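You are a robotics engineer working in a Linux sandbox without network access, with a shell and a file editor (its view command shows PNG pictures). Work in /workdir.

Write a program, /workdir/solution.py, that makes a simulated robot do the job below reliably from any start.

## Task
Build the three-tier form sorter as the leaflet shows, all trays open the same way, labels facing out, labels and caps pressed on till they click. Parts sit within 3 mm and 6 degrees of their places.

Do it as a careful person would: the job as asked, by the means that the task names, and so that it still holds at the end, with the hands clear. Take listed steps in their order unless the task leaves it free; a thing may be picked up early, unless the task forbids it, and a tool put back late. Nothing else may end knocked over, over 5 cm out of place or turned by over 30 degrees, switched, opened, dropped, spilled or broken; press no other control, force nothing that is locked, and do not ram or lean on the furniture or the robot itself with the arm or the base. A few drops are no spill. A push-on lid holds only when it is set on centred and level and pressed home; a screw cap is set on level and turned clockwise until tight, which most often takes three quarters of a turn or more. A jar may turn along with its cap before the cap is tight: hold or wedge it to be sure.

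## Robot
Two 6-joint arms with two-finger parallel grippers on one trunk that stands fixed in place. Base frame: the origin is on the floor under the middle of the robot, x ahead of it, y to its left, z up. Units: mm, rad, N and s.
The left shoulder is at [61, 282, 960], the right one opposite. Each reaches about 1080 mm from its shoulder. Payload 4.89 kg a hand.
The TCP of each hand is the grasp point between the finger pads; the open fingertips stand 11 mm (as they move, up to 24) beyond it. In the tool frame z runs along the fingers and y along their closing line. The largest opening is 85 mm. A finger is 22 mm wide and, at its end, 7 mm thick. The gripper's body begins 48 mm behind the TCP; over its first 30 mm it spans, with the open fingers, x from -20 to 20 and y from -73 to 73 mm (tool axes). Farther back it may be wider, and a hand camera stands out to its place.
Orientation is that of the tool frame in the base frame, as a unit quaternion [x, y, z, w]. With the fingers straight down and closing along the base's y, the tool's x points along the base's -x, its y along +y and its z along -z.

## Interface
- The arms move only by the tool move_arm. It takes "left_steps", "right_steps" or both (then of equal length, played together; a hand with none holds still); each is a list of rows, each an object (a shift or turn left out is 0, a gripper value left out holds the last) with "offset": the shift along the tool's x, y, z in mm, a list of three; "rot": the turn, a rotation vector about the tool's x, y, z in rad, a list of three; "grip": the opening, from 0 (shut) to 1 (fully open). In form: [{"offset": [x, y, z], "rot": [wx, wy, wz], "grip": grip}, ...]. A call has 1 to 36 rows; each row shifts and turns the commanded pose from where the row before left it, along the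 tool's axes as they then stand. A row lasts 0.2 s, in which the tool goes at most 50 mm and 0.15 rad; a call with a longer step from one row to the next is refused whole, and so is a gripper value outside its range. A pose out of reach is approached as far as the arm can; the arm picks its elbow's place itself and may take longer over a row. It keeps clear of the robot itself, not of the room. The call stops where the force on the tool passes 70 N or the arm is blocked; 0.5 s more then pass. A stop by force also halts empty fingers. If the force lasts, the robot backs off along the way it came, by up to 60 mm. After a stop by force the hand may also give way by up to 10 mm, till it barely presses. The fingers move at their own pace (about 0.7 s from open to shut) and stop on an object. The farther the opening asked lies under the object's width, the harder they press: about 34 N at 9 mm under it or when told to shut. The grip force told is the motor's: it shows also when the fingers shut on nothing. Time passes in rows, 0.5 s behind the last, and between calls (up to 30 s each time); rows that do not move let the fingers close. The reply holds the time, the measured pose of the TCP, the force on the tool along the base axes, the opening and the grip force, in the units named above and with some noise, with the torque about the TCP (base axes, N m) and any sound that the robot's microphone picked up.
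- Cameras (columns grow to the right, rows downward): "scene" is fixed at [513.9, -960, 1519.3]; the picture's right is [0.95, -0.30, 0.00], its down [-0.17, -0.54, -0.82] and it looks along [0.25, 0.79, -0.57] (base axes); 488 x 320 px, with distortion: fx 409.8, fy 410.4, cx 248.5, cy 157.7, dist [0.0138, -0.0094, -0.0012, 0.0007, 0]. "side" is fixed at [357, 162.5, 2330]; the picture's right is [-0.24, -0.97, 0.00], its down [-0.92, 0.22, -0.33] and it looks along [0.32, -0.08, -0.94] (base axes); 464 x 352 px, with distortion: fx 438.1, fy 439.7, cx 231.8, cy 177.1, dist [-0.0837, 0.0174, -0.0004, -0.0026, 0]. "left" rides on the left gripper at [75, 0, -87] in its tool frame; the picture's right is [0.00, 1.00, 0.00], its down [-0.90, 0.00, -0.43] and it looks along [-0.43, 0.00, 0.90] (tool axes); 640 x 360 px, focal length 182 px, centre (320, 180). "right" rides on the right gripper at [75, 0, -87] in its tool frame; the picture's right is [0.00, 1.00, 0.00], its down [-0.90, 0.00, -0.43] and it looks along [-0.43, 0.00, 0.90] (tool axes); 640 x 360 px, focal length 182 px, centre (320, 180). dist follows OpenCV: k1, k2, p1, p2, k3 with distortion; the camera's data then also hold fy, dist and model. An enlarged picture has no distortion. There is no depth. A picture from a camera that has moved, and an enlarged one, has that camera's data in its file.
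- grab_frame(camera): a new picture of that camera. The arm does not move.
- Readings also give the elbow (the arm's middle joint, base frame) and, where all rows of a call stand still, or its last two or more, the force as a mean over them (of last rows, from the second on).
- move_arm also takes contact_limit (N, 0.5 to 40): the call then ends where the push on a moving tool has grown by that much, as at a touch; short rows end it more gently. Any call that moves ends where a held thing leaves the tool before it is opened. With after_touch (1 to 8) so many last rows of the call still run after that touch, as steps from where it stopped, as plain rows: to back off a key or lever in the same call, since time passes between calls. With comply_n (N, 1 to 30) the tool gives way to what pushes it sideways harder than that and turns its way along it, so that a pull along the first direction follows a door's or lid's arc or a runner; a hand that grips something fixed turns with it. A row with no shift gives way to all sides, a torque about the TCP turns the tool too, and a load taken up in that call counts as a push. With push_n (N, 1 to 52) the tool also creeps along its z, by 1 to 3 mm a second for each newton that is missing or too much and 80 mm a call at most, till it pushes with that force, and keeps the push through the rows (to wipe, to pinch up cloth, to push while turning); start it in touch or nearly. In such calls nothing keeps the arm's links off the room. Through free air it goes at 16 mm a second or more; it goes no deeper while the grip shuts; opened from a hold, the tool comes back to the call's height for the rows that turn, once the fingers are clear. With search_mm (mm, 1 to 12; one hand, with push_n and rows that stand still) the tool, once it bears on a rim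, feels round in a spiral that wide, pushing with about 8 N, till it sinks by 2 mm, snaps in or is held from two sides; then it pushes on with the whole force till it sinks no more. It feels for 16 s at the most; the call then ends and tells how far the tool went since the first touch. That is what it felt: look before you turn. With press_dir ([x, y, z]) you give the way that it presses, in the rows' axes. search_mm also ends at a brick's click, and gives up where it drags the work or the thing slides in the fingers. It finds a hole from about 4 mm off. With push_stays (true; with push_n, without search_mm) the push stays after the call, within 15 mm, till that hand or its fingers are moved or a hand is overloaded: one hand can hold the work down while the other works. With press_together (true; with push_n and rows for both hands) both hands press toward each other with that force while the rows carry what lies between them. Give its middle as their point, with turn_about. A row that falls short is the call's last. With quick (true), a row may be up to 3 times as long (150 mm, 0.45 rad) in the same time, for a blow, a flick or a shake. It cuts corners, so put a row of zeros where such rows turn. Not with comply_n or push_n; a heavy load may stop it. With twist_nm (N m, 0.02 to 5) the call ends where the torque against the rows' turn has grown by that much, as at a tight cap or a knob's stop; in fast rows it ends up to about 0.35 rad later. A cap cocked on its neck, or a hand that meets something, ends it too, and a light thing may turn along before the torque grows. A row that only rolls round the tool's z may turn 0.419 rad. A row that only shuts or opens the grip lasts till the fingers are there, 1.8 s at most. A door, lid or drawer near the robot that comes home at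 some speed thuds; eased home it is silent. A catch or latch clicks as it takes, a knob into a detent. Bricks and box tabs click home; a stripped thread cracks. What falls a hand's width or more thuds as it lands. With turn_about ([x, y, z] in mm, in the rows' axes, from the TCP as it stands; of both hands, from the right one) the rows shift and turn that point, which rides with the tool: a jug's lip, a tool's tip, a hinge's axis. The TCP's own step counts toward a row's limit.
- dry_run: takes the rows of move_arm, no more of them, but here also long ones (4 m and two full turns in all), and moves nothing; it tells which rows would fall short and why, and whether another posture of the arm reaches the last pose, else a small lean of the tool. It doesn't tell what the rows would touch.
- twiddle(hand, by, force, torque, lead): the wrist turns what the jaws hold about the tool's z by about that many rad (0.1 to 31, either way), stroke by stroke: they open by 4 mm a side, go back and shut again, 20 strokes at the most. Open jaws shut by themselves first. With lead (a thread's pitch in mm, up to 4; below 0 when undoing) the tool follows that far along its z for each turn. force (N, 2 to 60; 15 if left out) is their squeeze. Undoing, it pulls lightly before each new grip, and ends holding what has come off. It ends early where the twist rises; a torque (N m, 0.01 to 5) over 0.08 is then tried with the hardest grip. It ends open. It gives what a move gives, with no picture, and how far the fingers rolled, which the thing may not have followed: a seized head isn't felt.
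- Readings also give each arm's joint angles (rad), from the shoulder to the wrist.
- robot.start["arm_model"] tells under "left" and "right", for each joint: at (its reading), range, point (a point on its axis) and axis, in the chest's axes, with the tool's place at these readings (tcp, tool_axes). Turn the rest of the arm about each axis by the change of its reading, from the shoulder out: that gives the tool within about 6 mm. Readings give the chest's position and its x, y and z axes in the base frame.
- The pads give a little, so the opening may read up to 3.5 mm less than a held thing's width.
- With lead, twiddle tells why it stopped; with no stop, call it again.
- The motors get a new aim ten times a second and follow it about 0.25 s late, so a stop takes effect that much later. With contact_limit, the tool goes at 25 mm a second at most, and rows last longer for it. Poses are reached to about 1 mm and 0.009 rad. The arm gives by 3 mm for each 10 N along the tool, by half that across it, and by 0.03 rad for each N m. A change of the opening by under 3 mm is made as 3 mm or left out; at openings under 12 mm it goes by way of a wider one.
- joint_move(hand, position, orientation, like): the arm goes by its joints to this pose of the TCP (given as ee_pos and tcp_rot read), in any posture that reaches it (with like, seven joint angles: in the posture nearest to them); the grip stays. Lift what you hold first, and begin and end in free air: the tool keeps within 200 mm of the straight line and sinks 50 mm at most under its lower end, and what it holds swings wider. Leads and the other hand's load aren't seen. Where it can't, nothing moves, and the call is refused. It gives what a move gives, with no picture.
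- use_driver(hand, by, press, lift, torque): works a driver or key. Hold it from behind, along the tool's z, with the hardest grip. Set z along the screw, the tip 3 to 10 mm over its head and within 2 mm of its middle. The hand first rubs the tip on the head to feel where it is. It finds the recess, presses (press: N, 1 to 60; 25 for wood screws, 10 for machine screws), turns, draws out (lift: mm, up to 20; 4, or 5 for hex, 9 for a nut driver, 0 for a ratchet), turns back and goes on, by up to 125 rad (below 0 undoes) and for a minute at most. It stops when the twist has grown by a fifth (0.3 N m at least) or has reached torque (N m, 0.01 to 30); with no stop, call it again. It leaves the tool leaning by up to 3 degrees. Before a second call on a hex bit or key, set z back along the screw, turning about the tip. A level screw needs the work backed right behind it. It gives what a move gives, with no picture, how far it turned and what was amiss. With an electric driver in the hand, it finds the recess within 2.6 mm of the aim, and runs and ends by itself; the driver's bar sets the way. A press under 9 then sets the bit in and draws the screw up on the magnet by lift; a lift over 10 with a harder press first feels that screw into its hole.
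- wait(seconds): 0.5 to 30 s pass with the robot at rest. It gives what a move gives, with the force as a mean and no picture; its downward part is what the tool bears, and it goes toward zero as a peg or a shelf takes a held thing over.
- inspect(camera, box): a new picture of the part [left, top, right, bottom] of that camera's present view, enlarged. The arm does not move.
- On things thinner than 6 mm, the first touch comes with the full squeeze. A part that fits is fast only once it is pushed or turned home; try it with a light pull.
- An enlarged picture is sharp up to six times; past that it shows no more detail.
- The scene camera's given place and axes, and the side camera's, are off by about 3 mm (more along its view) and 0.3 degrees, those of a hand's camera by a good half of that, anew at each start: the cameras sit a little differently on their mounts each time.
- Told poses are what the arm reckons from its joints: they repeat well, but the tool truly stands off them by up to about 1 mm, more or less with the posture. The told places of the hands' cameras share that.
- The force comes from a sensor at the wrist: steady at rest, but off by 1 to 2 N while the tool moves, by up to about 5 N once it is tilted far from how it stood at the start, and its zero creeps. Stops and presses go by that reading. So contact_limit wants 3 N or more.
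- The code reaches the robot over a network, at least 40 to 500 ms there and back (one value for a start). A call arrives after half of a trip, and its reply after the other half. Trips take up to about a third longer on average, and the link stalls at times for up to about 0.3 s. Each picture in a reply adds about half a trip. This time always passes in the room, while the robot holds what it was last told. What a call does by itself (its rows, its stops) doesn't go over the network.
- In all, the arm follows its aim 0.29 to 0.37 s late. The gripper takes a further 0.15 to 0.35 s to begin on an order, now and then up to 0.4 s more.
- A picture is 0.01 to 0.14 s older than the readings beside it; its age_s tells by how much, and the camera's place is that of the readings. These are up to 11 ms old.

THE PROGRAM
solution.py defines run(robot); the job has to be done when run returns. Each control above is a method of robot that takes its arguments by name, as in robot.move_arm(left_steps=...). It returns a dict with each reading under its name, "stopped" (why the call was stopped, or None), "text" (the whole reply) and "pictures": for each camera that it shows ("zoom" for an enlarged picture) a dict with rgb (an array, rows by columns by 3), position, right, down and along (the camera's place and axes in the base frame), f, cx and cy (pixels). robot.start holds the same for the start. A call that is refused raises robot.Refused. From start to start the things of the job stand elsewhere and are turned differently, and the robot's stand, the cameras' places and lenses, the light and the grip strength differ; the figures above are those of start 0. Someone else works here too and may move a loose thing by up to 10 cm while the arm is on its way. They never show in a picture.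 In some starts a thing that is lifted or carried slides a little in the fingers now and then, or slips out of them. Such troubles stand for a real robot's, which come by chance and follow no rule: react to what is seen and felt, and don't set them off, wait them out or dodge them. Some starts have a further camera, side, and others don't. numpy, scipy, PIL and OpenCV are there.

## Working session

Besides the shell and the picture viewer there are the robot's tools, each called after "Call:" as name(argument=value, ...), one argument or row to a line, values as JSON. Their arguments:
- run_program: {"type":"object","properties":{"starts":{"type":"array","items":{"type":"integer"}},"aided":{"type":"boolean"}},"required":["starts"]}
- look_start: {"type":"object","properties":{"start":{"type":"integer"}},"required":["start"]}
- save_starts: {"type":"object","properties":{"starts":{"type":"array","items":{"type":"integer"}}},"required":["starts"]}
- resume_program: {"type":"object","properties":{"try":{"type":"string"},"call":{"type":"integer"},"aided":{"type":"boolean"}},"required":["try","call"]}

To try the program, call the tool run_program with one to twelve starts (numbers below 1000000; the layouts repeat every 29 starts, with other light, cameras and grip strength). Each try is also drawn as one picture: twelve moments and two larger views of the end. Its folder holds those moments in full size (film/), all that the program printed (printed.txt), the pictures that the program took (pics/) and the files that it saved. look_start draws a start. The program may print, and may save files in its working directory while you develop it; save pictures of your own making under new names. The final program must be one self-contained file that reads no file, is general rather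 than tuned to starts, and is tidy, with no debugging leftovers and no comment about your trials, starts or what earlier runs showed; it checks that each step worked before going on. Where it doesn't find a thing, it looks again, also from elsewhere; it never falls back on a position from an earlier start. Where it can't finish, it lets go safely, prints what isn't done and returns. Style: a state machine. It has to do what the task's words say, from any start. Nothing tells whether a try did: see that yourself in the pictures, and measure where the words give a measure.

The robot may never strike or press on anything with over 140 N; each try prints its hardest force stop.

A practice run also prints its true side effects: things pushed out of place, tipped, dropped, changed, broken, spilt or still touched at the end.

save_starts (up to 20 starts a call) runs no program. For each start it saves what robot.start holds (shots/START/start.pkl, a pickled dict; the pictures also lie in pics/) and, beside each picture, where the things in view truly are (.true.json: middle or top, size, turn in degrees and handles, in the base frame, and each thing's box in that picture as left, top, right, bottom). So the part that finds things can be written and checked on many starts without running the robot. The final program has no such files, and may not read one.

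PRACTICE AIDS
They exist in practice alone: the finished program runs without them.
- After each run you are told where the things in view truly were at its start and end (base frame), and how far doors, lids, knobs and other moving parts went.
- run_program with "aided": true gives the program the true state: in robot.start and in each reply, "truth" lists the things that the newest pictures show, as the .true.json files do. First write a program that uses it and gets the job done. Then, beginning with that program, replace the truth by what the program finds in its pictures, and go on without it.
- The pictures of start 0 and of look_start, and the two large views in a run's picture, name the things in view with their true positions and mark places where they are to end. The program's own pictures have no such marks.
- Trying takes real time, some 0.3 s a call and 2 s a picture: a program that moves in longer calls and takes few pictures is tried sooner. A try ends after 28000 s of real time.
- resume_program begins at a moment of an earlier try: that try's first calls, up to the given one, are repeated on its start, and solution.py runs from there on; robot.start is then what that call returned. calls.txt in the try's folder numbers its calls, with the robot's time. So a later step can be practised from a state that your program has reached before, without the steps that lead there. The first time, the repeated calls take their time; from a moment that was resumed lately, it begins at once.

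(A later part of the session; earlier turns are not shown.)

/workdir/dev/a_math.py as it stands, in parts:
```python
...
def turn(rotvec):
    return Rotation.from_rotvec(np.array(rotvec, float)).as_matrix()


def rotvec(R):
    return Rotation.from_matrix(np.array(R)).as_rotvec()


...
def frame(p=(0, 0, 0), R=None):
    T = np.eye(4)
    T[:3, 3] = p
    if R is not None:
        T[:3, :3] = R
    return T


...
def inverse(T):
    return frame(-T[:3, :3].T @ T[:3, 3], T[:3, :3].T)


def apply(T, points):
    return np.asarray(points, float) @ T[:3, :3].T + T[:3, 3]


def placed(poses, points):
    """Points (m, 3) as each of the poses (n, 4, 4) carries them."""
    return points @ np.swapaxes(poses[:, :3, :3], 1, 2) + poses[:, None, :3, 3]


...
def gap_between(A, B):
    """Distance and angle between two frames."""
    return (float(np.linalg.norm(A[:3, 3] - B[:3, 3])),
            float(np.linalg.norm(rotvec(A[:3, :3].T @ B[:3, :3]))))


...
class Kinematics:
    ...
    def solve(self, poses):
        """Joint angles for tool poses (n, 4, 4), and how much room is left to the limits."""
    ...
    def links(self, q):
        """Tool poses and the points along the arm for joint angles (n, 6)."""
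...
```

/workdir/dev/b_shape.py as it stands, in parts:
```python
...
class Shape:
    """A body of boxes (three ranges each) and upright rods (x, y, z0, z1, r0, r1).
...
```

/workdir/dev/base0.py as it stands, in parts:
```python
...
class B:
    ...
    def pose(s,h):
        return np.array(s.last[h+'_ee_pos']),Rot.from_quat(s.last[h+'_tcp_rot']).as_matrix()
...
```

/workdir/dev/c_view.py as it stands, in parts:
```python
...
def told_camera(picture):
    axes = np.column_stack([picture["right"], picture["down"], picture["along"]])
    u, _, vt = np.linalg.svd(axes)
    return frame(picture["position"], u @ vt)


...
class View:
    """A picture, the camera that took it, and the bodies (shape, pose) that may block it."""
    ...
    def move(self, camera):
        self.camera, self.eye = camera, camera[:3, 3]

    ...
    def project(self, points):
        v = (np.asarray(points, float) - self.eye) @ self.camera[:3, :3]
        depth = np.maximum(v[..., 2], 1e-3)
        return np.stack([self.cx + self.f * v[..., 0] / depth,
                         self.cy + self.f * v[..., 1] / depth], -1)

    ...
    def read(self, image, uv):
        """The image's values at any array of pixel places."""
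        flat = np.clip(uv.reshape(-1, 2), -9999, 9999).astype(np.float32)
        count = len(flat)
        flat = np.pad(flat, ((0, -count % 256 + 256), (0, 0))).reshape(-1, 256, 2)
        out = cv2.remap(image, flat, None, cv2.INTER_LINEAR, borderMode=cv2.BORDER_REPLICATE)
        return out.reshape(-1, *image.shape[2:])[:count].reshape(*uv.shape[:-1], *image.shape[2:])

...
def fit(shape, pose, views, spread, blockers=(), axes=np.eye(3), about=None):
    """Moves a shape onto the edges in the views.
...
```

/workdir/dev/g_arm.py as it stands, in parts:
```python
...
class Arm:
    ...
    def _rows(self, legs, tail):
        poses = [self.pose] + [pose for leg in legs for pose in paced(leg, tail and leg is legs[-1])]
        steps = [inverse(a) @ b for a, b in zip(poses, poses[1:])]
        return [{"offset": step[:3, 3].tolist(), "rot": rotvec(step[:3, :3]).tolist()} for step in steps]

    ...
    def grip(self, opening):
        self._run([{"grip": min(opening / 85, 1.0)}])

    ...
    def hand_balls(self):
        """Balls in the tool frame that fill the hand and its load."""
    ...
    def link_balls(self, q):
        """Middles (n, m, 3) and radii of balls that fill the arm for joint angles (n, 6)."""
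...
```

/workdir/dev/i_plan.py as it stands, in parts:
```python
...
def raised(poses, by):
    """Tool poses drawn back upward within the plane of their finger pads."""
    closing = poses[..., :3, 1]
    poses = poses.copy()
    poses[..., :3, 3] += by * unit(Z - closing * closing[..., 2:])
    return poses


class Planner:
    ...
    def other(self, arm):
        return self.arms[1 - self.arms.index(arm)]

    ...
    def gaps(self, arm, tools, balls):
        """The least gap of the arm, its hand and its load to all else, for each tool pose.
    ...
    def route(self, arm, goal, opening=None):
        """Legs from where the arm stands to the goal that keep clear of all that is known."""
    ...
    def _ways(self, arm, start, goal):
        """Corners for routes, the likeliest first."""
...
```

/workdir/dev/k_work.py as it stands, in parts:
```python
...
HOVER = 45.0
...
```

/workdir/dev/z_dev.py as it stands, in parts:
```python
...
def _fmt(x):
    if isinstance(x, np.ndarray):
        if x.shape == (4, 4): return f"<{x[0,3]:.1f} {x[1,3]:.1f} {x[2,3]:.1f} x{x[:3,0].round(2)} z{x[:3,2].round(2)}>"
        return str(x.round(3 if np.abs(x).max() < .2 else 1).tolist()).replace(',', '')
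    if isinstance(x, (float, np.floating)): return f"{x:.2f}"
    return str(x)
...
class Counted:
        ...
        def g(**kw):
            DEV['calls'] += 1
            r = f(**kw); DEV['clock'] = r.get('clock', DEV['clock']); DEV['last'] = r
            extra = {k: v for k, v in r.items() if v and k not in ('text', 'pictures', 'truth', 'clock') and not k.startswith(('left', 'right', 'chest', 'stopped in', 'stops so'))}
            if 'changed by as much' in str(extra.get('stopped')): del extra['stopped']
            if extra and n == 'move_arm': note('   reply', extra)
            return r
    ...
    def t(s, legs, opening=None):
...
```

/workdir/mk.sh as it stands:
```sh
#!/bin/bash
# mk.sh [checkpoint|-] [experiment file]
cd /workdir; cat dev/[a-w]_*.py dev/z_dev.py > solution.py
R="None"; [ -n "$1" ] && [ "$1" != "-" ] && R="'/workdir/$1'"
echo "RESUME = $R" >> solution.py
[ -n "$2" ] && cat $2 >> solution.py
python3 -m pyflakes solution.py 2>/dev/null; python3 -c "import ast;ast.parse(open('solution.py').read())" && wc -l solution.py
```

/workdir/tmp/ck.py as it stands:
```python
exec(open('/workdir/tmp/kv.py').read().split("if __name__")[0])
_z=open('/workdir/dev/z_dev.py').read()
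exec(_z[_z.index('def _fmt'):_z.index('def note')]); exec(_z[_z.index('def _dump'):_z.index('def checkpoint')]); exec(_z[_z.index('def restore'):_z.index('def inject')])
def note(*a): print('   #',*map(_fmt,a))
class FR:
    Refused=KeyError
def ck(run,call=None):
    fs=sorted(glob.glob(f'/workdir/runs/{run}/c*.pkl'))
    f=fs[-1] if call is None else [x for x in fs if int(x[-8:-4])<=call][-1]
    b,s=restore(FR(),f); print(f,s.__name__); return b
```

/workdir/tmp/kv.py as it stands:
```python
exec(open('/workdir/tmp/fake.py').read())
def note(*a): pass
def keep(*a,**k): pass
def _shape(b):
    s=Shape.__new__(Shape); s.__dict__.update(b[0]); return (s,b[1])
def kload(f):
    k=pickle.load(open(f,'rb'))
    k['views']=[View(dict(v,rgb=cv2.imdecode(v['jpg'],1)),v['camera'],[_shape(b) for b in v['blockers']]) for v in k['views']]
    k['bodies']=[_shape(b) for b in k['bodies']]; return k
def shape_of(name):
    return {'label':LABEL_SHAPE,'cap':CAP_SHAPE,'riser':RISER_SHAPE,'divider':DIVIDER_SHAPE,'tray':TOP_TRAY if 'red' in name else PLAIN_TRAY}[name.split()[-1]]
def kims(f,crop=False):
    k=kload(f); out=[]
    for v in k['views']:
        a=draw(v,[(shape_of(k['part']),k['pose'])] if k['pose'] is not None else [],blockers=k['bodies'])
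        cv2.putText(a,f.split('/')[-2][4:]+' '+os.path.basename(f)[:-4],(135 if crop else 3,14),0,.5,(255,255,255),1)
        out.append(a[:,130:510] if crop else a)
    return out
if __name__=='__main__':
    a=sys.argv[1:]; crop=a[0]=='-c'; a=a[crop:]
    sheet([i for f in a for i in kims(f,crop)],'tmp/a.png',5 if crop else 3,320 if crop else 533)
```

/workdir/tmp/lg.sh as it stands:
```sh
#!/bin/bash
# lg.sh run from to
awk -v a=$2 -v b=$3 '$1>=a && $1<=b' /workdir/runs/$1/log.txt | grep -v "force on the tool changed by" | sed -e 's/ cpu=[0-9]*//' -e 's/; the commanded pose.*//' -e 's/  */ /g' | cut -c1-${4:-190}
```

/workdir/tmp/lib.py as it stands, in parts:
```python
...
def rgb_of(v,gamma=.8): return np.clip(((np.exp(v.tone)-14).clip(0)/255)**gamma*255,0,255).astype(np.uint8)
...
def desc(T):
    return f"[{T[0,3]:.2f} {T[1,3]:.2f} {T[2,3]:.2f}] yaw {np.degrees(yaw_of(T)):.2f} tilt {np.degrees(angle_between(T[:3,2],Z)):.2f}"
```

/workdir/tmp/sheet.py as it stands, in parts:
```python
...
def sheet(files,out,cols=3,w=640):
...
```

View /workdir/tmp/a.png

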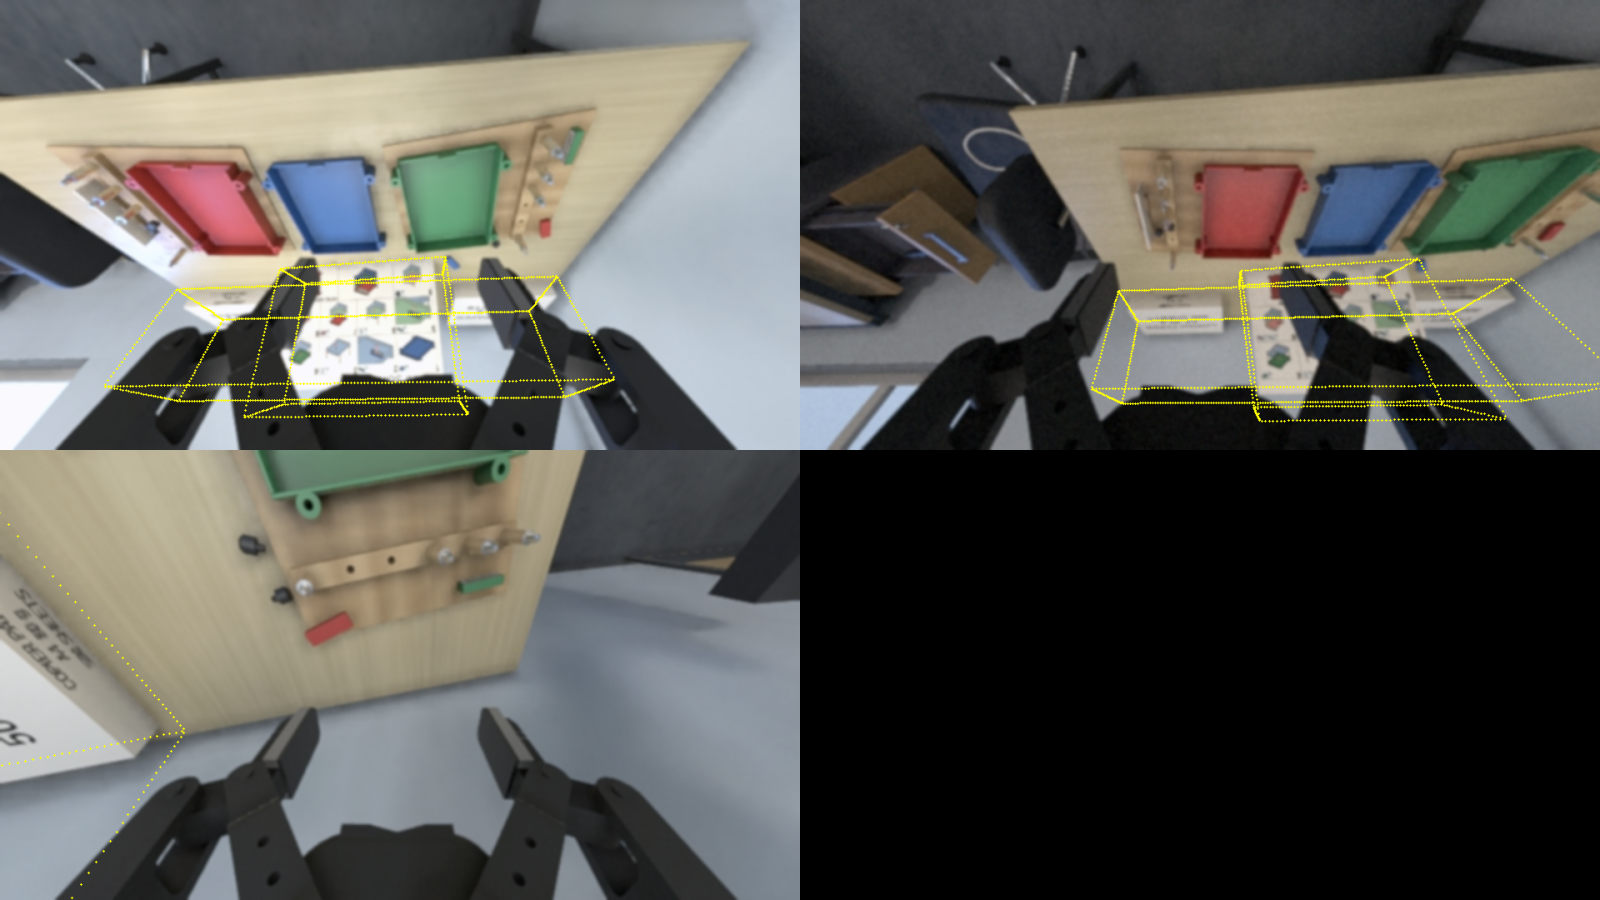

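```bash
cd /workdir && cat > tmp/t20.py <<'E'
exec(open('/workdir/tmp/ck.py').read())
ims=[]
def bd(v,be,up=1.5):
    a=cv2.resize(rgb_of(v),None,fx=up,fy=up)
    s,P=be.backdrop[1]
    pts=apply(P,Shape(paths=[[(0,-235,0),(0,235,0),(0,235,330),(0,-235,330)]],pitch=8).points)
    for u in v.project(pts)*up:
        if abs(u).max()<3000: cv2.circle(a,(int(u[0]),int(u[1])),2,(255,0,255),-1)
    return a
b=ck('022_start25',30); be=b.bench
ims+=[bd(v,be) for v in kload('/workdir/runs/022_start25/k0030_examine.pkl')['views'][:2]]
for n in (25,13,22,27):
    b=ck(f'022_start{n}',30); be=b.bench
    st=pickle.load(open(f'/workdir/shots/{n}/start.pkl','rb')); p=st['pictures']['scene']
    ims.append(cv2.resize(bd(View(p,told_camera(p)),be,2),(960,630)))
sheet(ims,'tmp/a.png',2,800)
E
python3 tmp/t20.py; python3 -c "
import json,glob
print({t['name'] for f in glob.glob('/workdir/shots/25/pics/*.true.json') for t in json.load(open(f))['things']})"
```

```text
/workdir/runs/022_start25/c0030.pkl recover
/workdir/runs/022_start25/c0030.pkl recover
/workdir/runs/022_start13/c0026.pkl examine
/workdir/runs/022_start22/c0026.pkl examine
/workdir/runs/022_start27/c0030.pkl fetch
{'blue label clip', 'green label clip', 'red form tray', 'divider', 'riser', 'corner cap', 'blue form tray', 'red label clip', 'green form tray'}
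```

View /workdir/tmp/a.png

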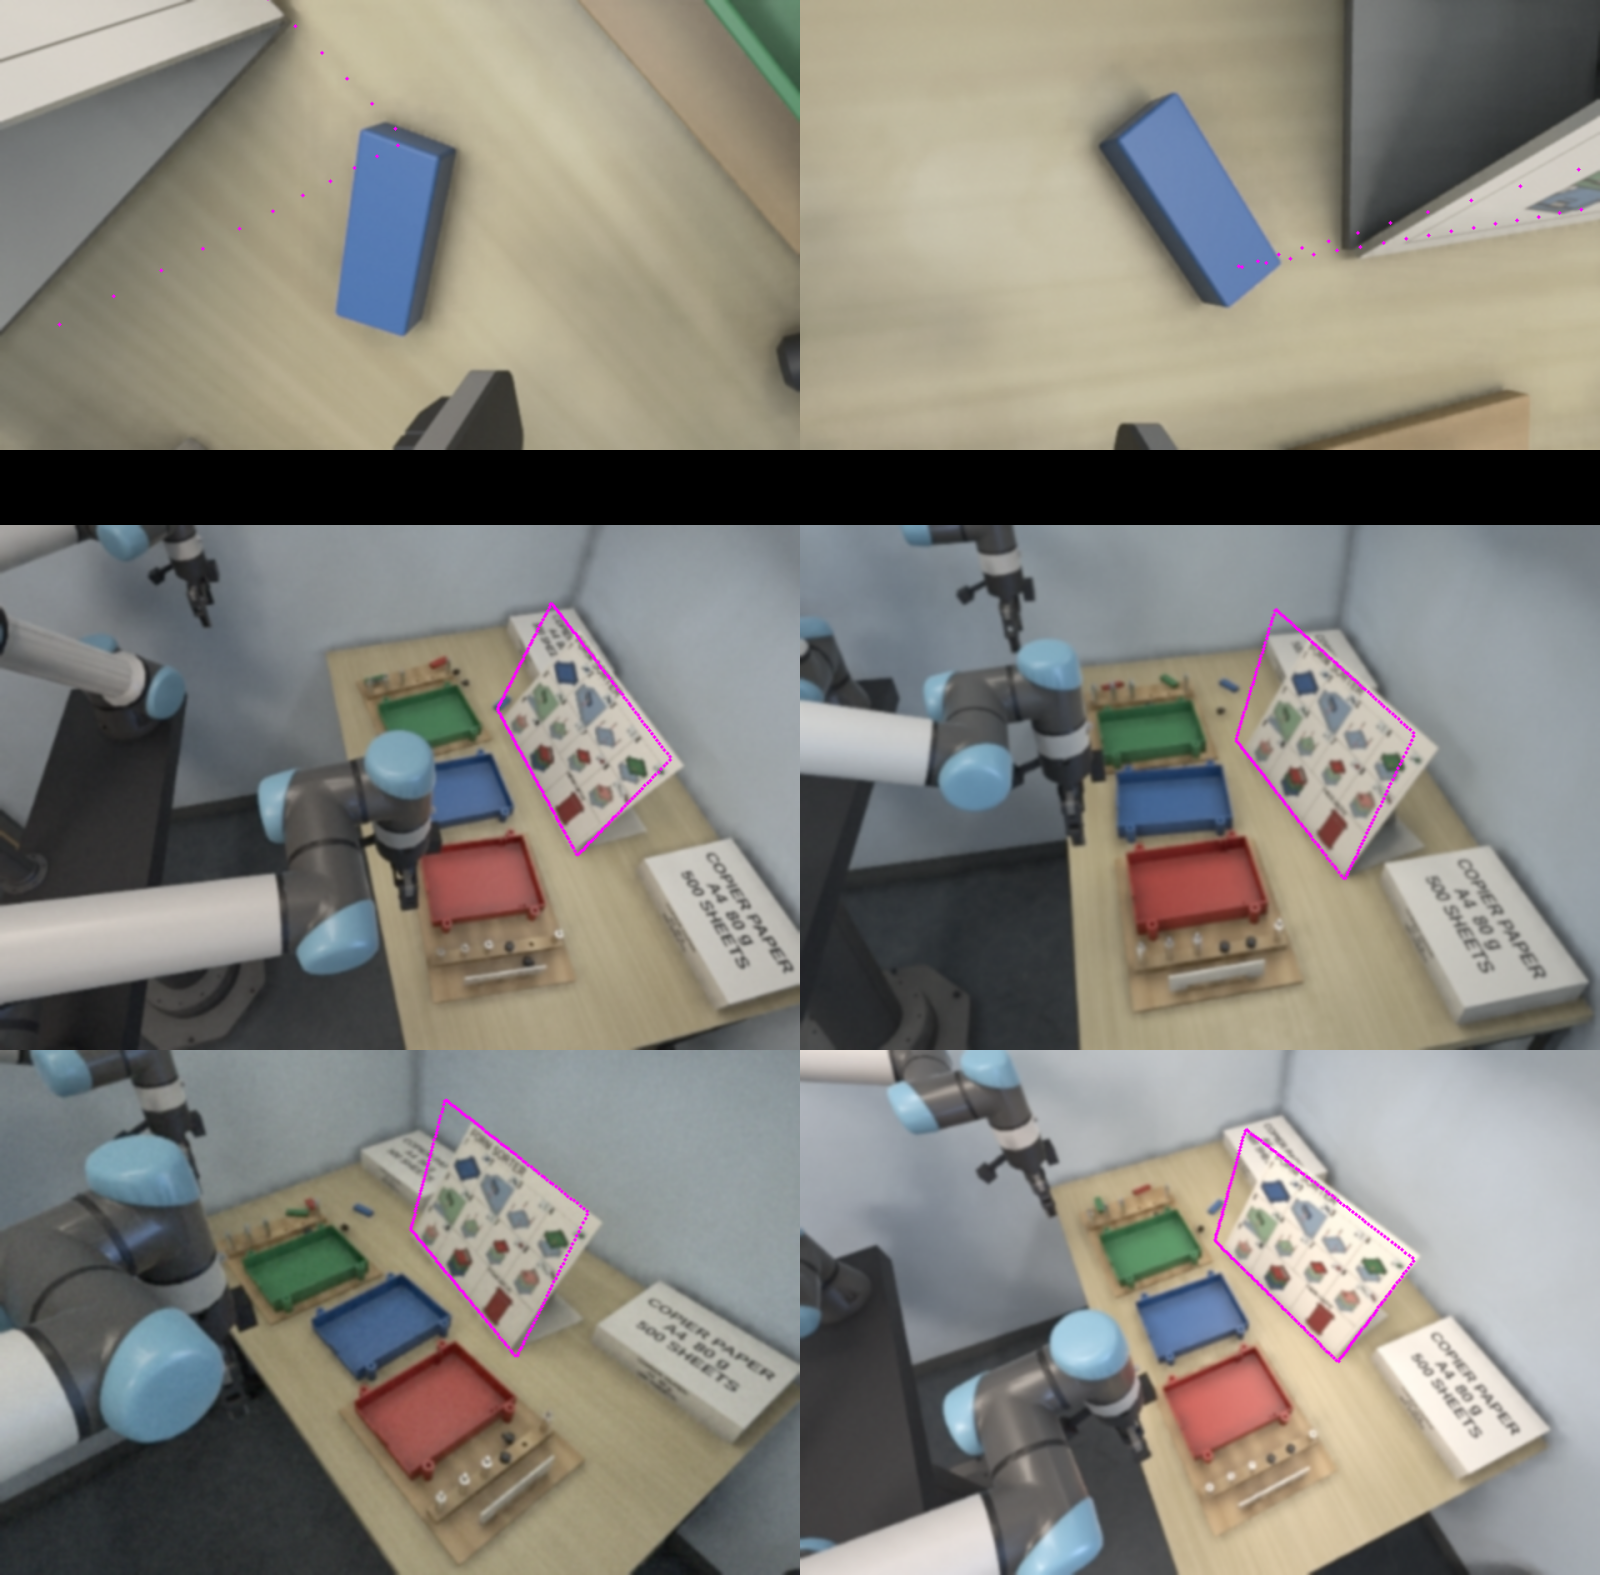

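```bash
cd /workdir && cat > tmp/t21.py <<'E'
exec(open('/workdir/tmp/ck.py').read())
import io,contextlib
ims=[]
for n in (25,13,22,27,14,16):
    with contextlib.redirect_stdout(io.StringIO()): b=ck(f'022_start{n}',30)
    be=b.bench; k=kload(glob.glob(f'/workdir/runs/022_start{n}/k*_survey.pkl')[0])
    st=pickle.load(open(f'/workdir/shots/{n}/start.pkl','rb')); p=st['pictures']['scene']
    views=k['views'][:2]+[View(p,told_camera(p))]
    base=be.backdrop[1][1]@frame(R=turn(-Y*.25))
    # rectified views of the plane at a lean
    for lean in (0.35,):
        P=base@frame(R=turn(Y*lean))
        y,z=np.meshgrid(np.arange(280,-280,-2.),np.arange(400,-40,-2.)); pts=apply(P,np.stack([0*y,y,z],-1))
        for v in views:
            a=np.ascontiguousarray(v.read(rgb_of(v),v.project(pts)))
            for yy in (-210,210): cv2.line(a,((280-yy)//2,0),((280-yy)//2,220),(255,0,255),1)
            for zz in (0,330): cv2.line(a,(0,(400-zz)//2),(280,(400-zz)//2),(255,0,255),1)
            ims.append(a)
sheet(ims,'tmp/a.png',6,280)
E
python3 tmp/t21.py
```

```text
(no output)
```

View /workdir/tmp/a.png

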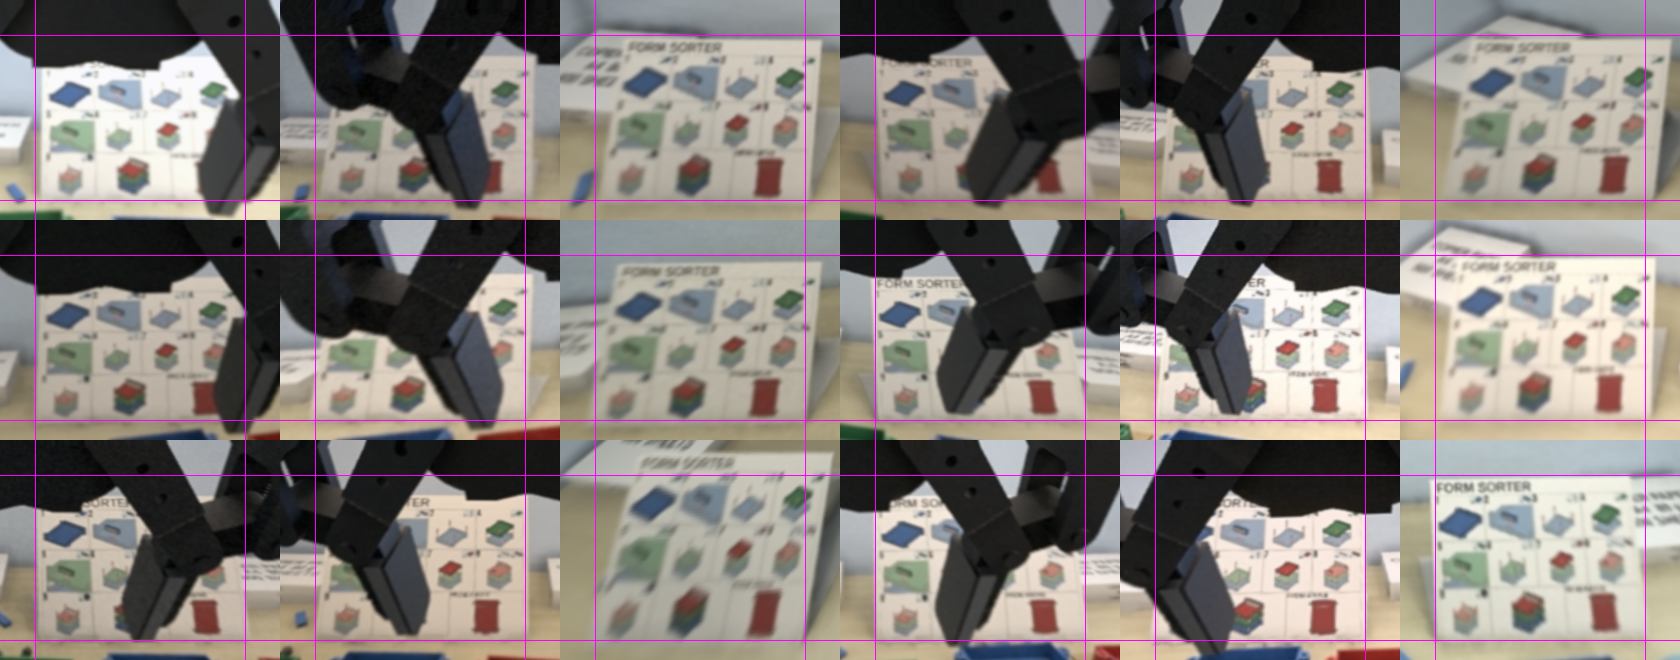

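```bash
cd /workdir && cat > tmp/t21.py <<'E'
exec(open('/workdir/tmp/ck.py').read())
import io,contextlib
ims=[]; D=[]
for n in (25,13,22,27,14,16,17,19,20,24,26,28):
    with contextlib.redirect_stdout(io.StringIO()): b=ck(f'022_start{n}',30)
    be=b.bench; k=kload(glob.glob(f'/workdir/runs/022_start{n}/k*_survey.pkl')[0])
    st=pickle.load(open(f'/workdir/shots/{n}/start.pkl','rb')); p=st['pictures']['scene']
    D.append((k['views'][:2]+[View(p,told_camera(p))],be.backdrop[1][1]@frame(R=turn(-Y*.25))))
def sheet_(W,H,lean): return Shape(paths=[np.array([(0,-W/2,0),(0,W/2,0),(0,W/2,H),(0,-W/2,H)])@turn(Y*lean).T],pitch=8)
for lean in (.4,.436,.47,.52):
  print(lean,[(W,H,round(np.mean([fit(sheet_(W,H,lean),base,views,(5,22,0,0,0,.02)).share for views,base in D]),2)) for W in (420,426) for H in (297,303,310)])
for views,base in D:
    f=fit(sheet_(424,303,.436),base,views[:2],(5,22,0,0,0,.02)); g=fit(sheet_(424,303,.436),base,views,(5,22,0,0,0,.02)); print(desc(inverse(base)@f.pose),round(f.share,2),desc(inverse(base)@g.pose))
    P=f.pose@frame(R=turn(Y*.436))
    y,z=np.meshgrid(np.arange(280,-280,-2.),np.arange(400,-40,-2.)); pts=apply(P,np.stack([0*y,y,z],-1))
    for v in views[::2]:
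        a=np.ascontiguousarray(v.read(rgb_of(v),v.project(pts)))
        for yy in (-212,212): cv2.line(a,((280-yy)//2,0),((280-yy)//2,220),(255,0,255),1)
        for zz in (0,303): cv2.line(a,(0,(400-zz)//2),(280,(400-zz)//2),(255,0,255),1)
        ims.append(a)
sheet(ims,'tmp/a.png',6,280)
E
python3 tmp/t21.py
```

```text
0.4 [(420, 297, np.float64(0.66)), (420, 303, np.float64(0.66)), (420, 310, np.float64(0.69)), (426, 297, np.float64(0.65)), (426, 303, np.float64(0.67)), (426, 310, np.float64(0.7))]
0.436 [(420, 297, np.float64(0.66)), (420, 303, np.float64(0.7)), (420, 310, np.float64(0.71)), (426, 297, np.float64(0.69)), (426, 303, np.float64(0.71)), (426, 310, np.float64(0.74))]
0.47 [(420, 297, np.float64(0.71)), (420, 303, np.float64(0.73)), (420, 310, np.float64(0.76)), (426, 297, np.float64(0.74)), (426, 303, np.float64(0.76)), (426, 310, np.float64(0.79))]
0.52 [(420, 297, np.float64(0.76)), (420, 303, np.float64(0.79)), (420, 310, np.float64(0.76)), (426, 297, np.float64(0.77)), (426, 303, np.float64(0.81)), (426, 310, np.float64(0.77))]
[0.20 -12.46 0.00] yaw -0.23 tilt 0.00 0.9 [-1.08 -12.76 0.00] yaw -0.08 tilt 0.00
[1.38 -11.90 0.00] yaw -0.02 tilt 0.00 0.92 [0.74 -12.48 0.00] yaw -0.01 tilt 0.00
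[-2.75 -3.51 0.00] yaw 0.60 tilt 0.00 0.84 [5.88 -1.64 0.00] yaw 0.22 tilt 0.00
[1.70 -3.09 0.00] yaw 0.47 tilt 0.00 0.94 [1.96 -3.80 0.00] yaw 0.35 tilt 0.00
[-0.67 -5.87 0.00] yaw 0.53 tilt 0.00 0.94 [-0.61 -5.35 0.00] yaw 0.13 tilt 0.00
[-2.91 -0.33 0.00] yaw 0.69 tilt 0.00 0.78 [0.88 -0.51 0.00] yaw 0.56 tilt 0.00
[2.32 0.11 0.00] yaw 0.05 tilt 0.00 0.92 [1.18 -0.33 0.00] yaw 0.17 tilt 0.00
[0.39 -9.15 0.00] yaw -0.30 tilt 0.00 0.9 [3.82 -9.40 0.00] yaw -0.20 tilt 0.00
[-0.30 -9.35 0.00] yaw 0.52 tilt 0.00 0.95 [1.43 -8.74 0.00] yaw 0.16 tilt 0.00
[1.27 -7.78 0.00] yaw -0.02 tilt 0.00 0.91 [0.65 -8.74 -0.00] yaw -0.17 tilt 0.00
[0.29 -4.15 0.00] yaw 0.04 tilt 0.00 0.91 [-0.39 -4.81 0.00] yaw 0.68 tilt 0.00
[-0.75 -9.40 0.00] yaw 0.48 tilt 0.00 0.85 [-2.17 -9.60 0.00] yaw 0.44 tilt 0.00
```

View /workdir/tmp/a.png

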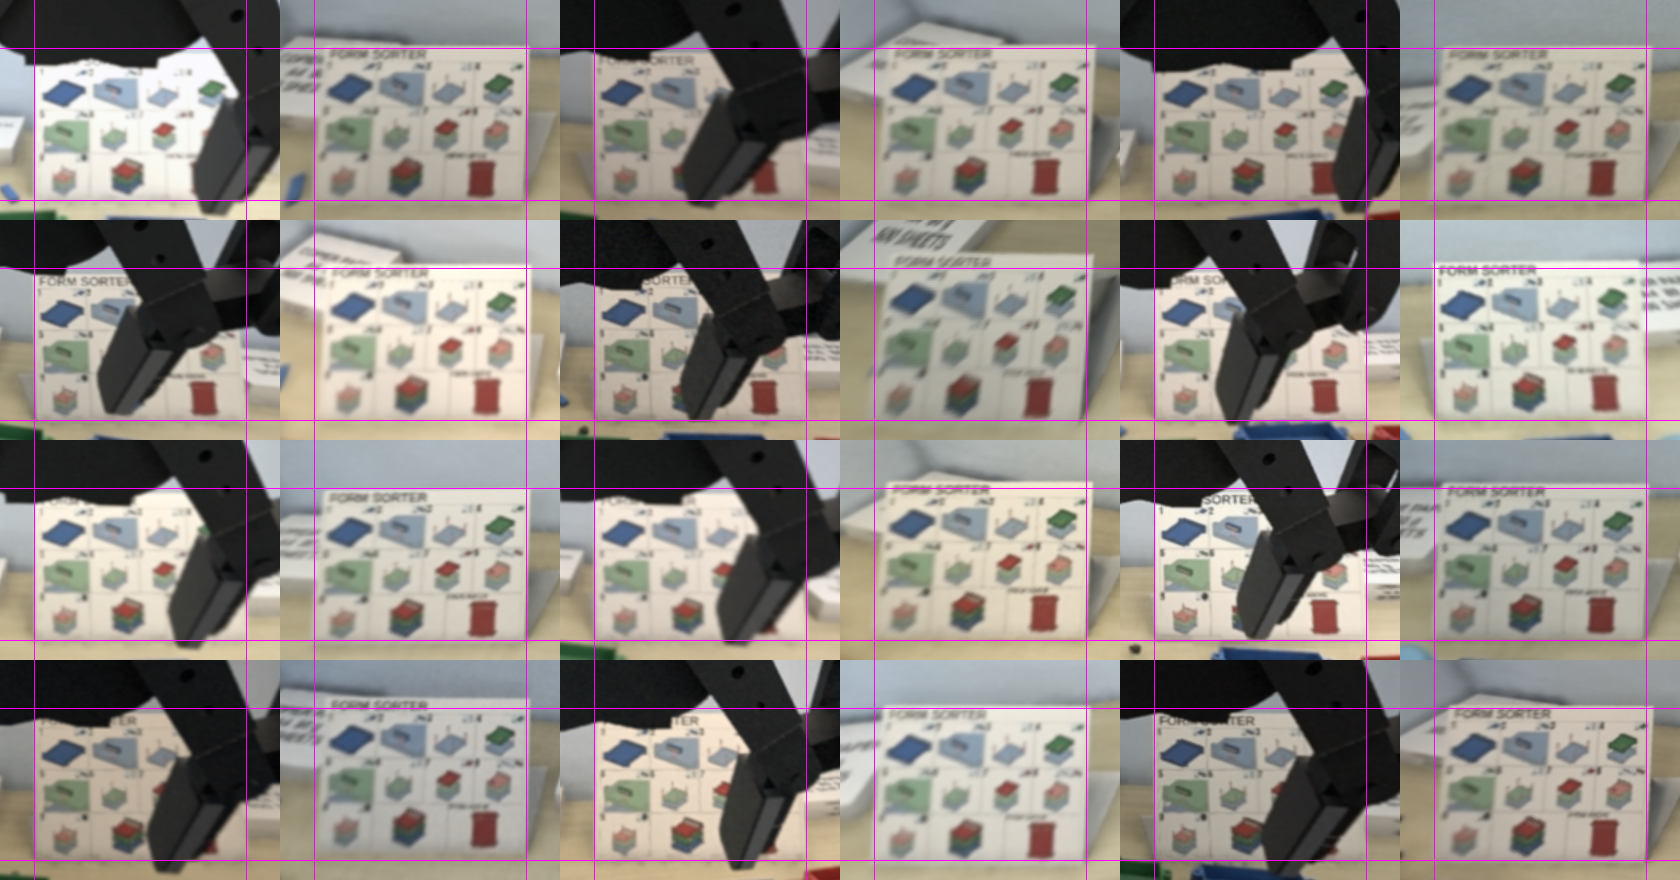

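```bash
cd /workdir && tmp/lg.sh 022_start28 380 402 230; echo; tmp/lg.sh 022_start13 335 352 230; sed -n '393,398p' runs/022_start28/calls.txt | cut -c1-600
```

```text
 381 gripped False [-0.8 0.0 -0.3] [-0.003 0.001 0.005] 14.40 [-1.8 -1.2 8.1]
 383 == lay_out t=845
 384 == set_down t=853
 385 laid True [0.3 -0.0 -2.5] [-0.001 -0.002 0.001] [0.6 -1.1 2.1]
 387 == choose t=860
 387 == examine t=860
 393 at home cap [0.0 0.0 0.0] 0.00 0
 393 recognised cap <691.8 76.3 749.0 x[-0. -0. -1.] z[ 0.22 0.98 -0. ]> 2.54 0.58 True False
 393 == choose t=873
 393 plan cap 4.26 2.09 6.36 1.92
 393 move rear left cap on the red tray left 4.26 18.00 True <695.3 92.0 764.6 x[-0.12 -0.54 0.83] z[-0.18 -0.81 -0.56]> <966.4 142.7 935.0 x[1. 0.07 0. ] z[0. 0. 1.]>
 393 == fetch t=873
 395 SETBACK the left arm fell short: None
 395 == recover t=884
 400 refit red tray [0.7 3.6 -0.4] [-0.0 -0.0 -0.016] 0.73 613 1.00
 400 == choose t=894
 400 plan cap 4.30 2.09 6.39 1.92
 400 move rear left cap on the red tray left 4.30 18.00 True <695.3 92.0 764.6 x[-0.12 -0.54 0.83] z[-0.18 -0.81 -0.56]> <968.7 144.9 935.0 x[1. 0.05 0. ] z[0. 0. 1.]>
 400 == fetch t=894
 401 SETBACK the left arm finds no free way
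 401 == recover t=898

 335 refit red label [0.4 -0.6 0.1] [-0.003 -0.001 -0.007] 0.81 85 1.00
 338 gripped False [-0.2 -0.9 0.1] [-0.003 -0.006 0.002] 57.90 [1.0 1.9 -0.9]
 339 == carry t=720
 341 in hand red label [0.9 -0.0 0.7] [-0.0 0.001 -0.001] 0.86 0.94 70 [90.0 90.0 91.0 94.0 58.0 46.0]
 341 == set_down t=726
 343 laid True [0.1 0.1 0.3] [-0.002 0.003 -0.001] [-0.1 1.9 -1.6]
 345 == choose t=735
 345 plan red label 4.22 0.97 5.19 1.83
 345 move red label left 4.22 57.60 True <680.3 308.6 768.5 x[0.33 0.2 0.92] z[ 0.79 0.48 -0.38]> <686.0 34.0 918.0 x[ 1. -0.06 0. ] z[0. 0. 1.]>
 345 == fetch t=735
 347 SETBACK the left arm fell short: None
 347 == recover t=742
 351 refit red tray [-0.0 -1.5 -0.3] [-0.0 -0.0 -0.003] 0.65 779 1.00
 351 == choose t=751
 351 plan red label 4.22 0.97 5.19 1.83
 351 move red label left 4.22 57.60 True <680.3 308.6 768.5 x[0.33 0.2 0.92] z[ 0.79 0.48 -0.38]> <686.0 32.8 918.0 x[ 1. -0.07 0. ] z[0. 0. 1.]>
 351 == fetch t=751
393 873.4 s inspect
394 882.1 s move_arm
395 883.8 s move_arm
396 889.5 s move_arm
397 890.7 s move_arm
398 894.2 s move_arm
```

```bash
cd /workdir && cat > tmp/t22.py <<'E'
exec(open('/workdir/tmp/ck.py').read())
for run,c0,c1 in (('022_start28',393,395),('022_start13',345,347)):
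    b=ck(run,c0); m=b.move; a=m.arm; g=raised(m.pick,HOVER)
    legs=b.planner.route(a,g,40); T=np.concatenate(legs); q,room=a.kinematics.solve(T)
    print(len(legs),[len(l) for l in legs]); print(np.c_[q,room,T[:,:3,3]][::max(1,len(q)//12)]); print(q[-1], a.kinematics.range.T)
    b2=ck(run,c1); a2=b2.move.arm; print(_fmt(a2.pose),_fmt(g),gap_between(a2.pose,g),a2.kinematics.solve(a2.pose), _fmt(b2.planner.other(a2).pose))
b=ck('022_start28',401); m=b.move; a=m.arm; g=raised(m.pick,HOVER)
print(b.planner.gaps(a,np.array([a.pose,g]),a.hand_balls()), a.kinematics.solve(np.array([a.pose,g])))
for w in b.planner._ways(a,a.pose,g):
    legs=[b.planner.legs(a,x,y) for x,y in zip(w,w[1:])]; print([b.planner.gaps(a,l,a.hand_balls()).min().round(1) for l in legs],end=';')
E
python3 tmp/t22.py | sed 's/np.float64//g'
```

```text
/workdir/runs/022_start28/c0393.pkl fetch
3 [5, 89, 6]
[[  0.2    0.63   1.58   2.27   1.28  -1.89   0.66 685.15  87.34 843.07]
 [  0.17   0.53   1.72   2.29   1.25  -1.8    0.65 644.46 108.17 852.82]
 [  0.15   0.54   1.72   2.26   1.19  -1.53   0.63 642.15 107.33 848.73]
 [  0.13   0.56   1.71   2.23   1.14  -1.25   0.61 640.32 106.57 845.68]
 [  0.11   0.57   1.71   2.2    1.08  -0.97   0.58 639.08 105.93 843.63]
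 [  0.09   0.58   1.71   2.17   1.02  -0.7    0.55 638.48 105.49 842.54]
 [  0.07   0.59   1.7    2.14   0.96  -0.42   0.52 638.62 105.3  842.34]
 [  0.05   0.6    1.7    2.12   0.9   -0.14   0.49 639.55 105.45 842.98]
 [  0.03   0.61   1.7    2.09   0.85   0.13   0.45 641.32 106.   844.39]
 [  0.01   0.62   1.69   2.06   0.79   0.41   0.41 643.98 107.04 846.48]
 [ -0.01   0.64   1.69   2.03   0.73   0.69   0.37 647.54 108.65 849.18]
 [ -0.02   0.65   1.69   2.     0.67   0.96   0.32 652.03 110.91 852.4 ]
 [ -0.02   0.72   1.64   2.01   0.63   1.16   0.29 671.3  104.43 836.63]]
[-0.    0.81  1.55  2.04  0.62  1.19] [[-2.97 -1.66  0.03 -1.15 -2.97 -3.05]
 [ 2.97  1.95  2.86  4.76  2.97  3.05]]
/workdir/runs/022_start28/c0395.pkl recover
<692.4 93.6 798.9 x[-0.05 -0.52  0.86] z[-0.2  -0.83 -0.51]> <695.3 92.0 809.6 x[-0.12 -0.54  0.83] z[-0.18 -0.81 -0.56]> (11.22379040028425, 0.08155882213132663) (array([[-0.01,  0.84,  1.54,  1.99,  0.59,  1.18]]), array([0.26])) <420.9 -299.6 1070.6 x[-0.37  0.93  0.  ] z[ 0.  0. -1.]>
/workdir/runs/022_start13/c0345.pkl fetch
3 [7, 54, 8]
[[ -0.14   0.82   1.23   1.5    1.35   0.34   0.68 702.2  321.9  818.7 ]
 [ -0.14   0.75   1.16   1.36   1.35   0.34   0.68 702.2  321.9  889.33]
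 [ -0.1    0.78   1.06   1.26   1.46   0.26   0.69 700.96 321.15 903.45]
 [ -0.03   0.83   0.97   1.18   1.64   0.13   0.7  698.9  319.89 903.45]
 [  0.05   0.85   0.95   1.15   1.83  -0.     0.67 696.84 318.63 903.45]
 [  0.11   0.84   1.     1.19   2.01  -0.14   0.6  694.78 317.37 903.45]
 [  0.18   0.8    1.12   1.3    2.2   -0.3    0.51 692.71 316.11 903.45]
 [  0.23   0.74   1.29   1.49   2.38  -0.51   0.39 690.65 314.86 903.45]
 [  0.27   0.68   1.5    1.81   2.54  -0.81   0.26 688.59 313.6  903.45]
 [  0.3    0.65   1.71   2.33   2.66  -1.28   0.17 686.53 312.34 903.45]
 [  0.3    0.69   1.86   3.01   2.65  -1.9    0.17 684.46 311.08 903.45]
 [  0.27   0.73   1.96   3.54   2.5   -2.43   0.29 682.4  309.83 903.45]
 [  0.21   0.73   2.06   3.84   2.26  -2.8    0.26 680.34 308.57 903.45]
 [  0.21   0.86   2.04   3.95   2.26  -2.8    0.26 680.34 308.57 852.03]]
[ 0.21  0.96  2.    4.02  2.26 -2.8 ] [[-2.97 -1.66  0.03 -1.15 -2.97 -3.05]
 [ 2.97  1.95  2.86  4.76  2.97  3.05]]
/workdir/runs/022_start13/c0347.pkl recover
<686.2 311.5 904.0 x[-0.06  0.49  0.87] z[ 0.32  0.84 -0.45]> <680.3 308.6 813.5 x[0.33 0.2  0.92] z[ 0.79  0.48 -0.38]> (90.78189026128236, 0.7844906900418303) (array([[ 0.3 ,  0.66,  1.77,  2.56,  2.67, -1.49]]), array([0.15])) <420.1 -300.7 1070.4 x[-0.07 -1.   -0.  ] z[ 0.  0. -1.]>
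/workdir/runs/022_start28/c0401.pkl recover
[ 30.   -13.51] (array([[ 0.11,  0.08,  1.85,  2.29,  1.61,  0.11],
       [-0.  ,  0.81,  1.55,  2.04,  0.62,  1.19]]), array([0.7 , 0.28]))
[(-13.5)];[(-10.5), (-13.5)];[(-6.5), (-13.5)];[(20.5), (-13.5)];[(30.0), (-13.5)];[(30.0), (30.0), (-13.5)];[(30.0), (30.0), (-13.5)];[(26.7), (-13.5)];[(25.2), (-13.5)];[(30.0), (-13.5)];[(30.0), (-13.5)];[(30.0), (30.0), (-13.5)];[(30.0), (30.0), (-13.5)];[(30.0), (-13.5)];[(30.0), (-13.5)];[(30.0), (-13.5)];[(30.0), (-13.5)];[(30.0), (30.0), (-13.5)];[(30.0), (30.0), (-13.5)];[(30.0), (30.0), (-13.5), (-13.5)];[(30.0), (30.0), (-13.5), (-13.5)];[(30.0), (30.0), (-13.5), (-13.5)];[(30.0), (30.0), (5.3), (-13.5)];[(30.0), (30.0), (5.3), (-13.5)];[(30.0), (30.0), (5.3), (-13.5)];[(30.0), (30.0), (30.0), (-13.5)];[(30.0), (30.0), (30.0), (-13.5)];[(30.0), (30.0), (30.0), (-13.5)];
```

```bash
cd /workdir && cat > tmp/t22.py <<'E'
exec(open('/workdir/tmp/ck.py').read())
def own(a,T,op=60):
    q,_=a.kinematics.solve(T); L,r=a.link_balls(q); hb=hand_balls(op); H=placed(T,hb[:,:3])
    d=np.linalg.norm(H[:,:,None]-L[:,None,:22],axis=3)-hb[:,3][:,None]-r[:22]
    return d.min((1,2)),[np.unravel_index(x.argmin(),x.shape) for x in d]
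b=ck('022_start13',345); m=b.move; a=m.arm; g=raised(m.pick,HOVER)
T=np.concatenate(b.planner.route(a,g,40))[20::3]; d,w=own(a,T); print(np.c_[a.kinematics.solve(T)[0],d,w])
b=ck('022_start13',347); a=b.move.arm; print(own(a,a.pose[None]),a.kinematics.lateral,a.kinematics.wrist,a.kinematics.hand)
E
python3 tmp/t22.py | sed 's/np.float64//g'
cat > tmp/x5.py <<'E'
def experiment(b,state):
    m=b.move; a=m.arm; g=raised(m.pick,HOVER)
    rows=a._rows(b.planner.route(a,g,82),True); print(len(rows))
    r=b.robot.dry_run(left_steps=rows[:36]); print({k:v for k,v in r.items()})
    r=b.robot.move_arm(left_steps=rows[:36]); print(r['text'])
    raise SystemExit
E
./mk.sh runs/022_start13/c0345.pkl tmp/x5.py
```

```text
/workdir/runs/022_start13/c0345.pkl fetch
[[  0.05   0.85   0.95   1.15   1.83  -0.     2.4    4.    21.  ]
 [  0.09   0.85   0.97   1.17   1.94  -0.08   2.4    4.    21.  ]
 [  0.13   0.84   1.02   1.21   2.05  -0.17   2.4    4.    21.  ]
 [  0.16   0.81   1.09   1.27   2.16  -0.26   2.4    4.    21.  ]
 [  0.2    0.78   1.18   1.36   2.27  -0.37   2.4    4.    21.  ]
 [  0.23   0.74   1.29   1.49   2.38  -0.51  -7.98   6.    17.  ]
 [  0.26   0.71   1.41   1.66   2.48  -0.67 -22.37   6.    18.  ]
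 [  0.28   0.67   1.54   1.89   2.57  -0.89 -25.86   6.    18.  ]
 [  0.29   0.65   1.67   2.21   2.64  -1.17  -9.45   6.    18.  ]
 [  0.3    0.66   1.78   2.6    2.67  -1.52   2.4    4.    21.  ]
 [  0.3    0.69   1.86   3.01   2.65  -1.9    2.4    4.    21.  ]
 [  0.29   0.72   1.92   3.36   2.58  -2.24   2.4    4.    21.  ]
 [  0.26   0.73   1.98   3.62   2.46  -2.52   2.4    4.    21.  ]
 [  0.22   0.73   2.04   3.8    2.31  -2.73   2.4    4.    21.  ]
 [  0.21   0.76   2.06   3.87   2.26  -2.8    2.4    4.    21.  ]
 [  0.21   0.86   2.04   3.95   2.26  -2.8    2.4    4.    21.  ]
 [  0.21   0.96   2.     4.02   2.26  -2.8    2.4    4.    21.  ]]
/workdir/runs/022_start13/c0347.pkl recover
(array([2.4]), [(np.int64(4), np.int64(21))]) [   0.   -137.97   -7.01   -7.06 -134.02 -134.04] 100.08803042926554 242.05915999999988
2509 solution.py
```

Call:
resume_program(
  try="022_start13",
  call=345,
)

```text
start 13: the program ran to its end; ended at 742 s after 2 calls; force stops 0; side effects: none; picture: runs/023_start13/film.png
truly, at the start (base frame, mm): blue form tray middle [803.0, 27.0, 758.0], turned -93.0 degrees; riser middle [661.0, 406.0, 784.0], turned -87.0 degrees; riser middle [702.0, -363.0, 784.0], turned -89.0 degrees; riser middle [707.0, 408.0, 784.0], turned -87.0 degrees; riser middle [891.0, 416.0, 784.0], turned -87.0 degrees; green form tray middle [782.0, 261.0, 766.0], turned -87.0 degrees; riser middle [748.0, -362.0, 784.0], turned -89.0 degrees; riser middle [753.0, 410.0, 784.0], turned -87.0 degrees; riser middle [932.0, -357.0, 784.0], turned -89.0 degrees; riser middle [794.0, -361.0, 784.0], turned -89.0 degrees; red form tray middle [813.0, -210.0, 766.0], turned -89.0 degrees; divider middle [818.0, -410.0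, 768.0], turned 1.0 degrees; blue label clip middle [1008.0, 450.0, 746.0], turned -56.0 degrees; green label clip middle [855.0, 487.0, 754.0], turned 121.0 degrees; red label clip middle [707.0, 494.0, 751.0], turned -158.0 degrees; corner cap middle [793.0, 382.0, 757.0], turned -78.0 degrees
truly, at the end (base frame, mm): blue form tray middle [802.0, 27.0, 758.0], turned -93.0 degrees; riser middle [718.0, 123.0, 872.0], turned 167.0 degrees; riser middle [707.0, -58.0, 796.0], turned -34.0 degrees; riser middle [718.0, 124.0, 796.0], turned -153.0 degrees; riser middle [897.0, 112.0, 796.0], turned 148.0 degrees; green form tray middle [802.0, 27.0, 834.0], turned -94.0 degrees; riser middle [707.0, -58.0, 872.0], turned -13.0 degrees; riser middle [897.0, 112.0, 872.0], turned 46.0 degrees; riser middle [886.0, -69.0, 796.0], turned -73.0 degrees; riser middle [886.0, -70.0, 872.0], turned 147.0 degrees; red form tray middle [801.0, 27.0, 910.0], turned -94.0 degrees; divider middle [872.0, 23.0, 916.0], turned -94.0 degrees; blue label clip middle [688.0, 34.0, 766.0], turned -93.0 degrees; green label clip middle [687.0, 34.0, 842.0], turned -94.0 degrees; red label clip middle [693.0, 316.0, 754.0], turned -59.0 degrees; corner cap middle [794.0, 381.0, 757.0], turned -74.0 degrees
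34
{'stopped': None, 'text': "left hand would fall short: row 23, 24, 25, 26, 27, 28 (row 23: the arm would meet the robot's body; short by 1.0 mm and 0.087 rad; another posture of the arm reaches the last pose)", 'left hand would fall short': "row 23, 24, 25, 26, 27, 28 (row 23: the arm would meet the robot's body; short by 1.0 mm and 0.087 rad; another posture of the arm reaches the last pose)", 'pictures': {}}
clock: 741.4
left_ee_pos: [685.3, 311.4, 903.5]
left_tcp_rot: [0.642, 0.558, 0.466, -0.244]
left_wrist_force: [4.5, 1.5, -2.0]
left_ft_torque: [0.1, 0.32, 0.42]
left_gripper_width: 74.4
left_grasp_force: 0.1
left_joint angles: [0.302, 0.66, 0.0, 1.773, 2.569, 2.674, -1.491]
left_elbow: [307.0, 336.1, 1295.8]
left hand out of reach, approached as far as the arm can: row 23 (row 23: the arm would meet the robot's body; short by 1.0 mm and 0.087 rad)
right_ee_pos: [419.9, -300.6, 1070.5]
right_tcp_rot: [-0.681, 0.732, 0.001, 0.001]
right_wrist_force: [-0.3, 0.3, -0.4]
right_ft_torque: [-0.04, -0.06, -0.01]
right_gripper_width: 20.0
right_grasp_force: 0.0
right_joint angles: [-0.044, -0.321, 0.0, 2.023, 1.702, 1.567, -1.541]
right_elbow: [-73.9, -407.1, 1362.9]
left joints allow a turn about the tool's z of: [0.0, -1.92]
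chest position: [-0.1, 0.2, 960.0]
chest axes: [[1.0, 0.0, 0.0], [0.0, 1.0, 0.0], [0.0, 0.0, 1.0]]
```

```bash
cd /workdir && cat > tmp/x5.py <<'E'
def experiment(b,state):
    import re
    a=b.arms[0]; rng=np.random.default_rng(0); out=[]
    a.grip(50)
    q0=a.kinematics.solve(a.pose)[0][0]
    for k in range(500):
        q1=q0.copy(); q1[3:]=rng.uniform((0.3,0.35,-3),(4.6,2.8,3))
        if k%2: q1[4]=rng.uniform(2.1,2.8)
        q=q0+np.linspace(0,1,37)[:,None]*(q1-q0)
        T=a.kinematics.links(q)[0]; T[0]=a.pose
        rows=[{"offset":s[:3,3].tolist(),"rot":rotvec(s[:3,:3]).tolist()} for s in [inverse(x)@y for x,y in zip(T,T[1:])]]
        try: out.append((q,b.robot.dry_run(left_steps=rows)['text']))
        except b.robot.Refused as e: pass
    pickle.dump(out,open('dry.pkl','wb')); print(len(out),q0)
    raise SystemExit
E
./mk.sh - tmp/x5.py
```

```text
2518 solution.py
```

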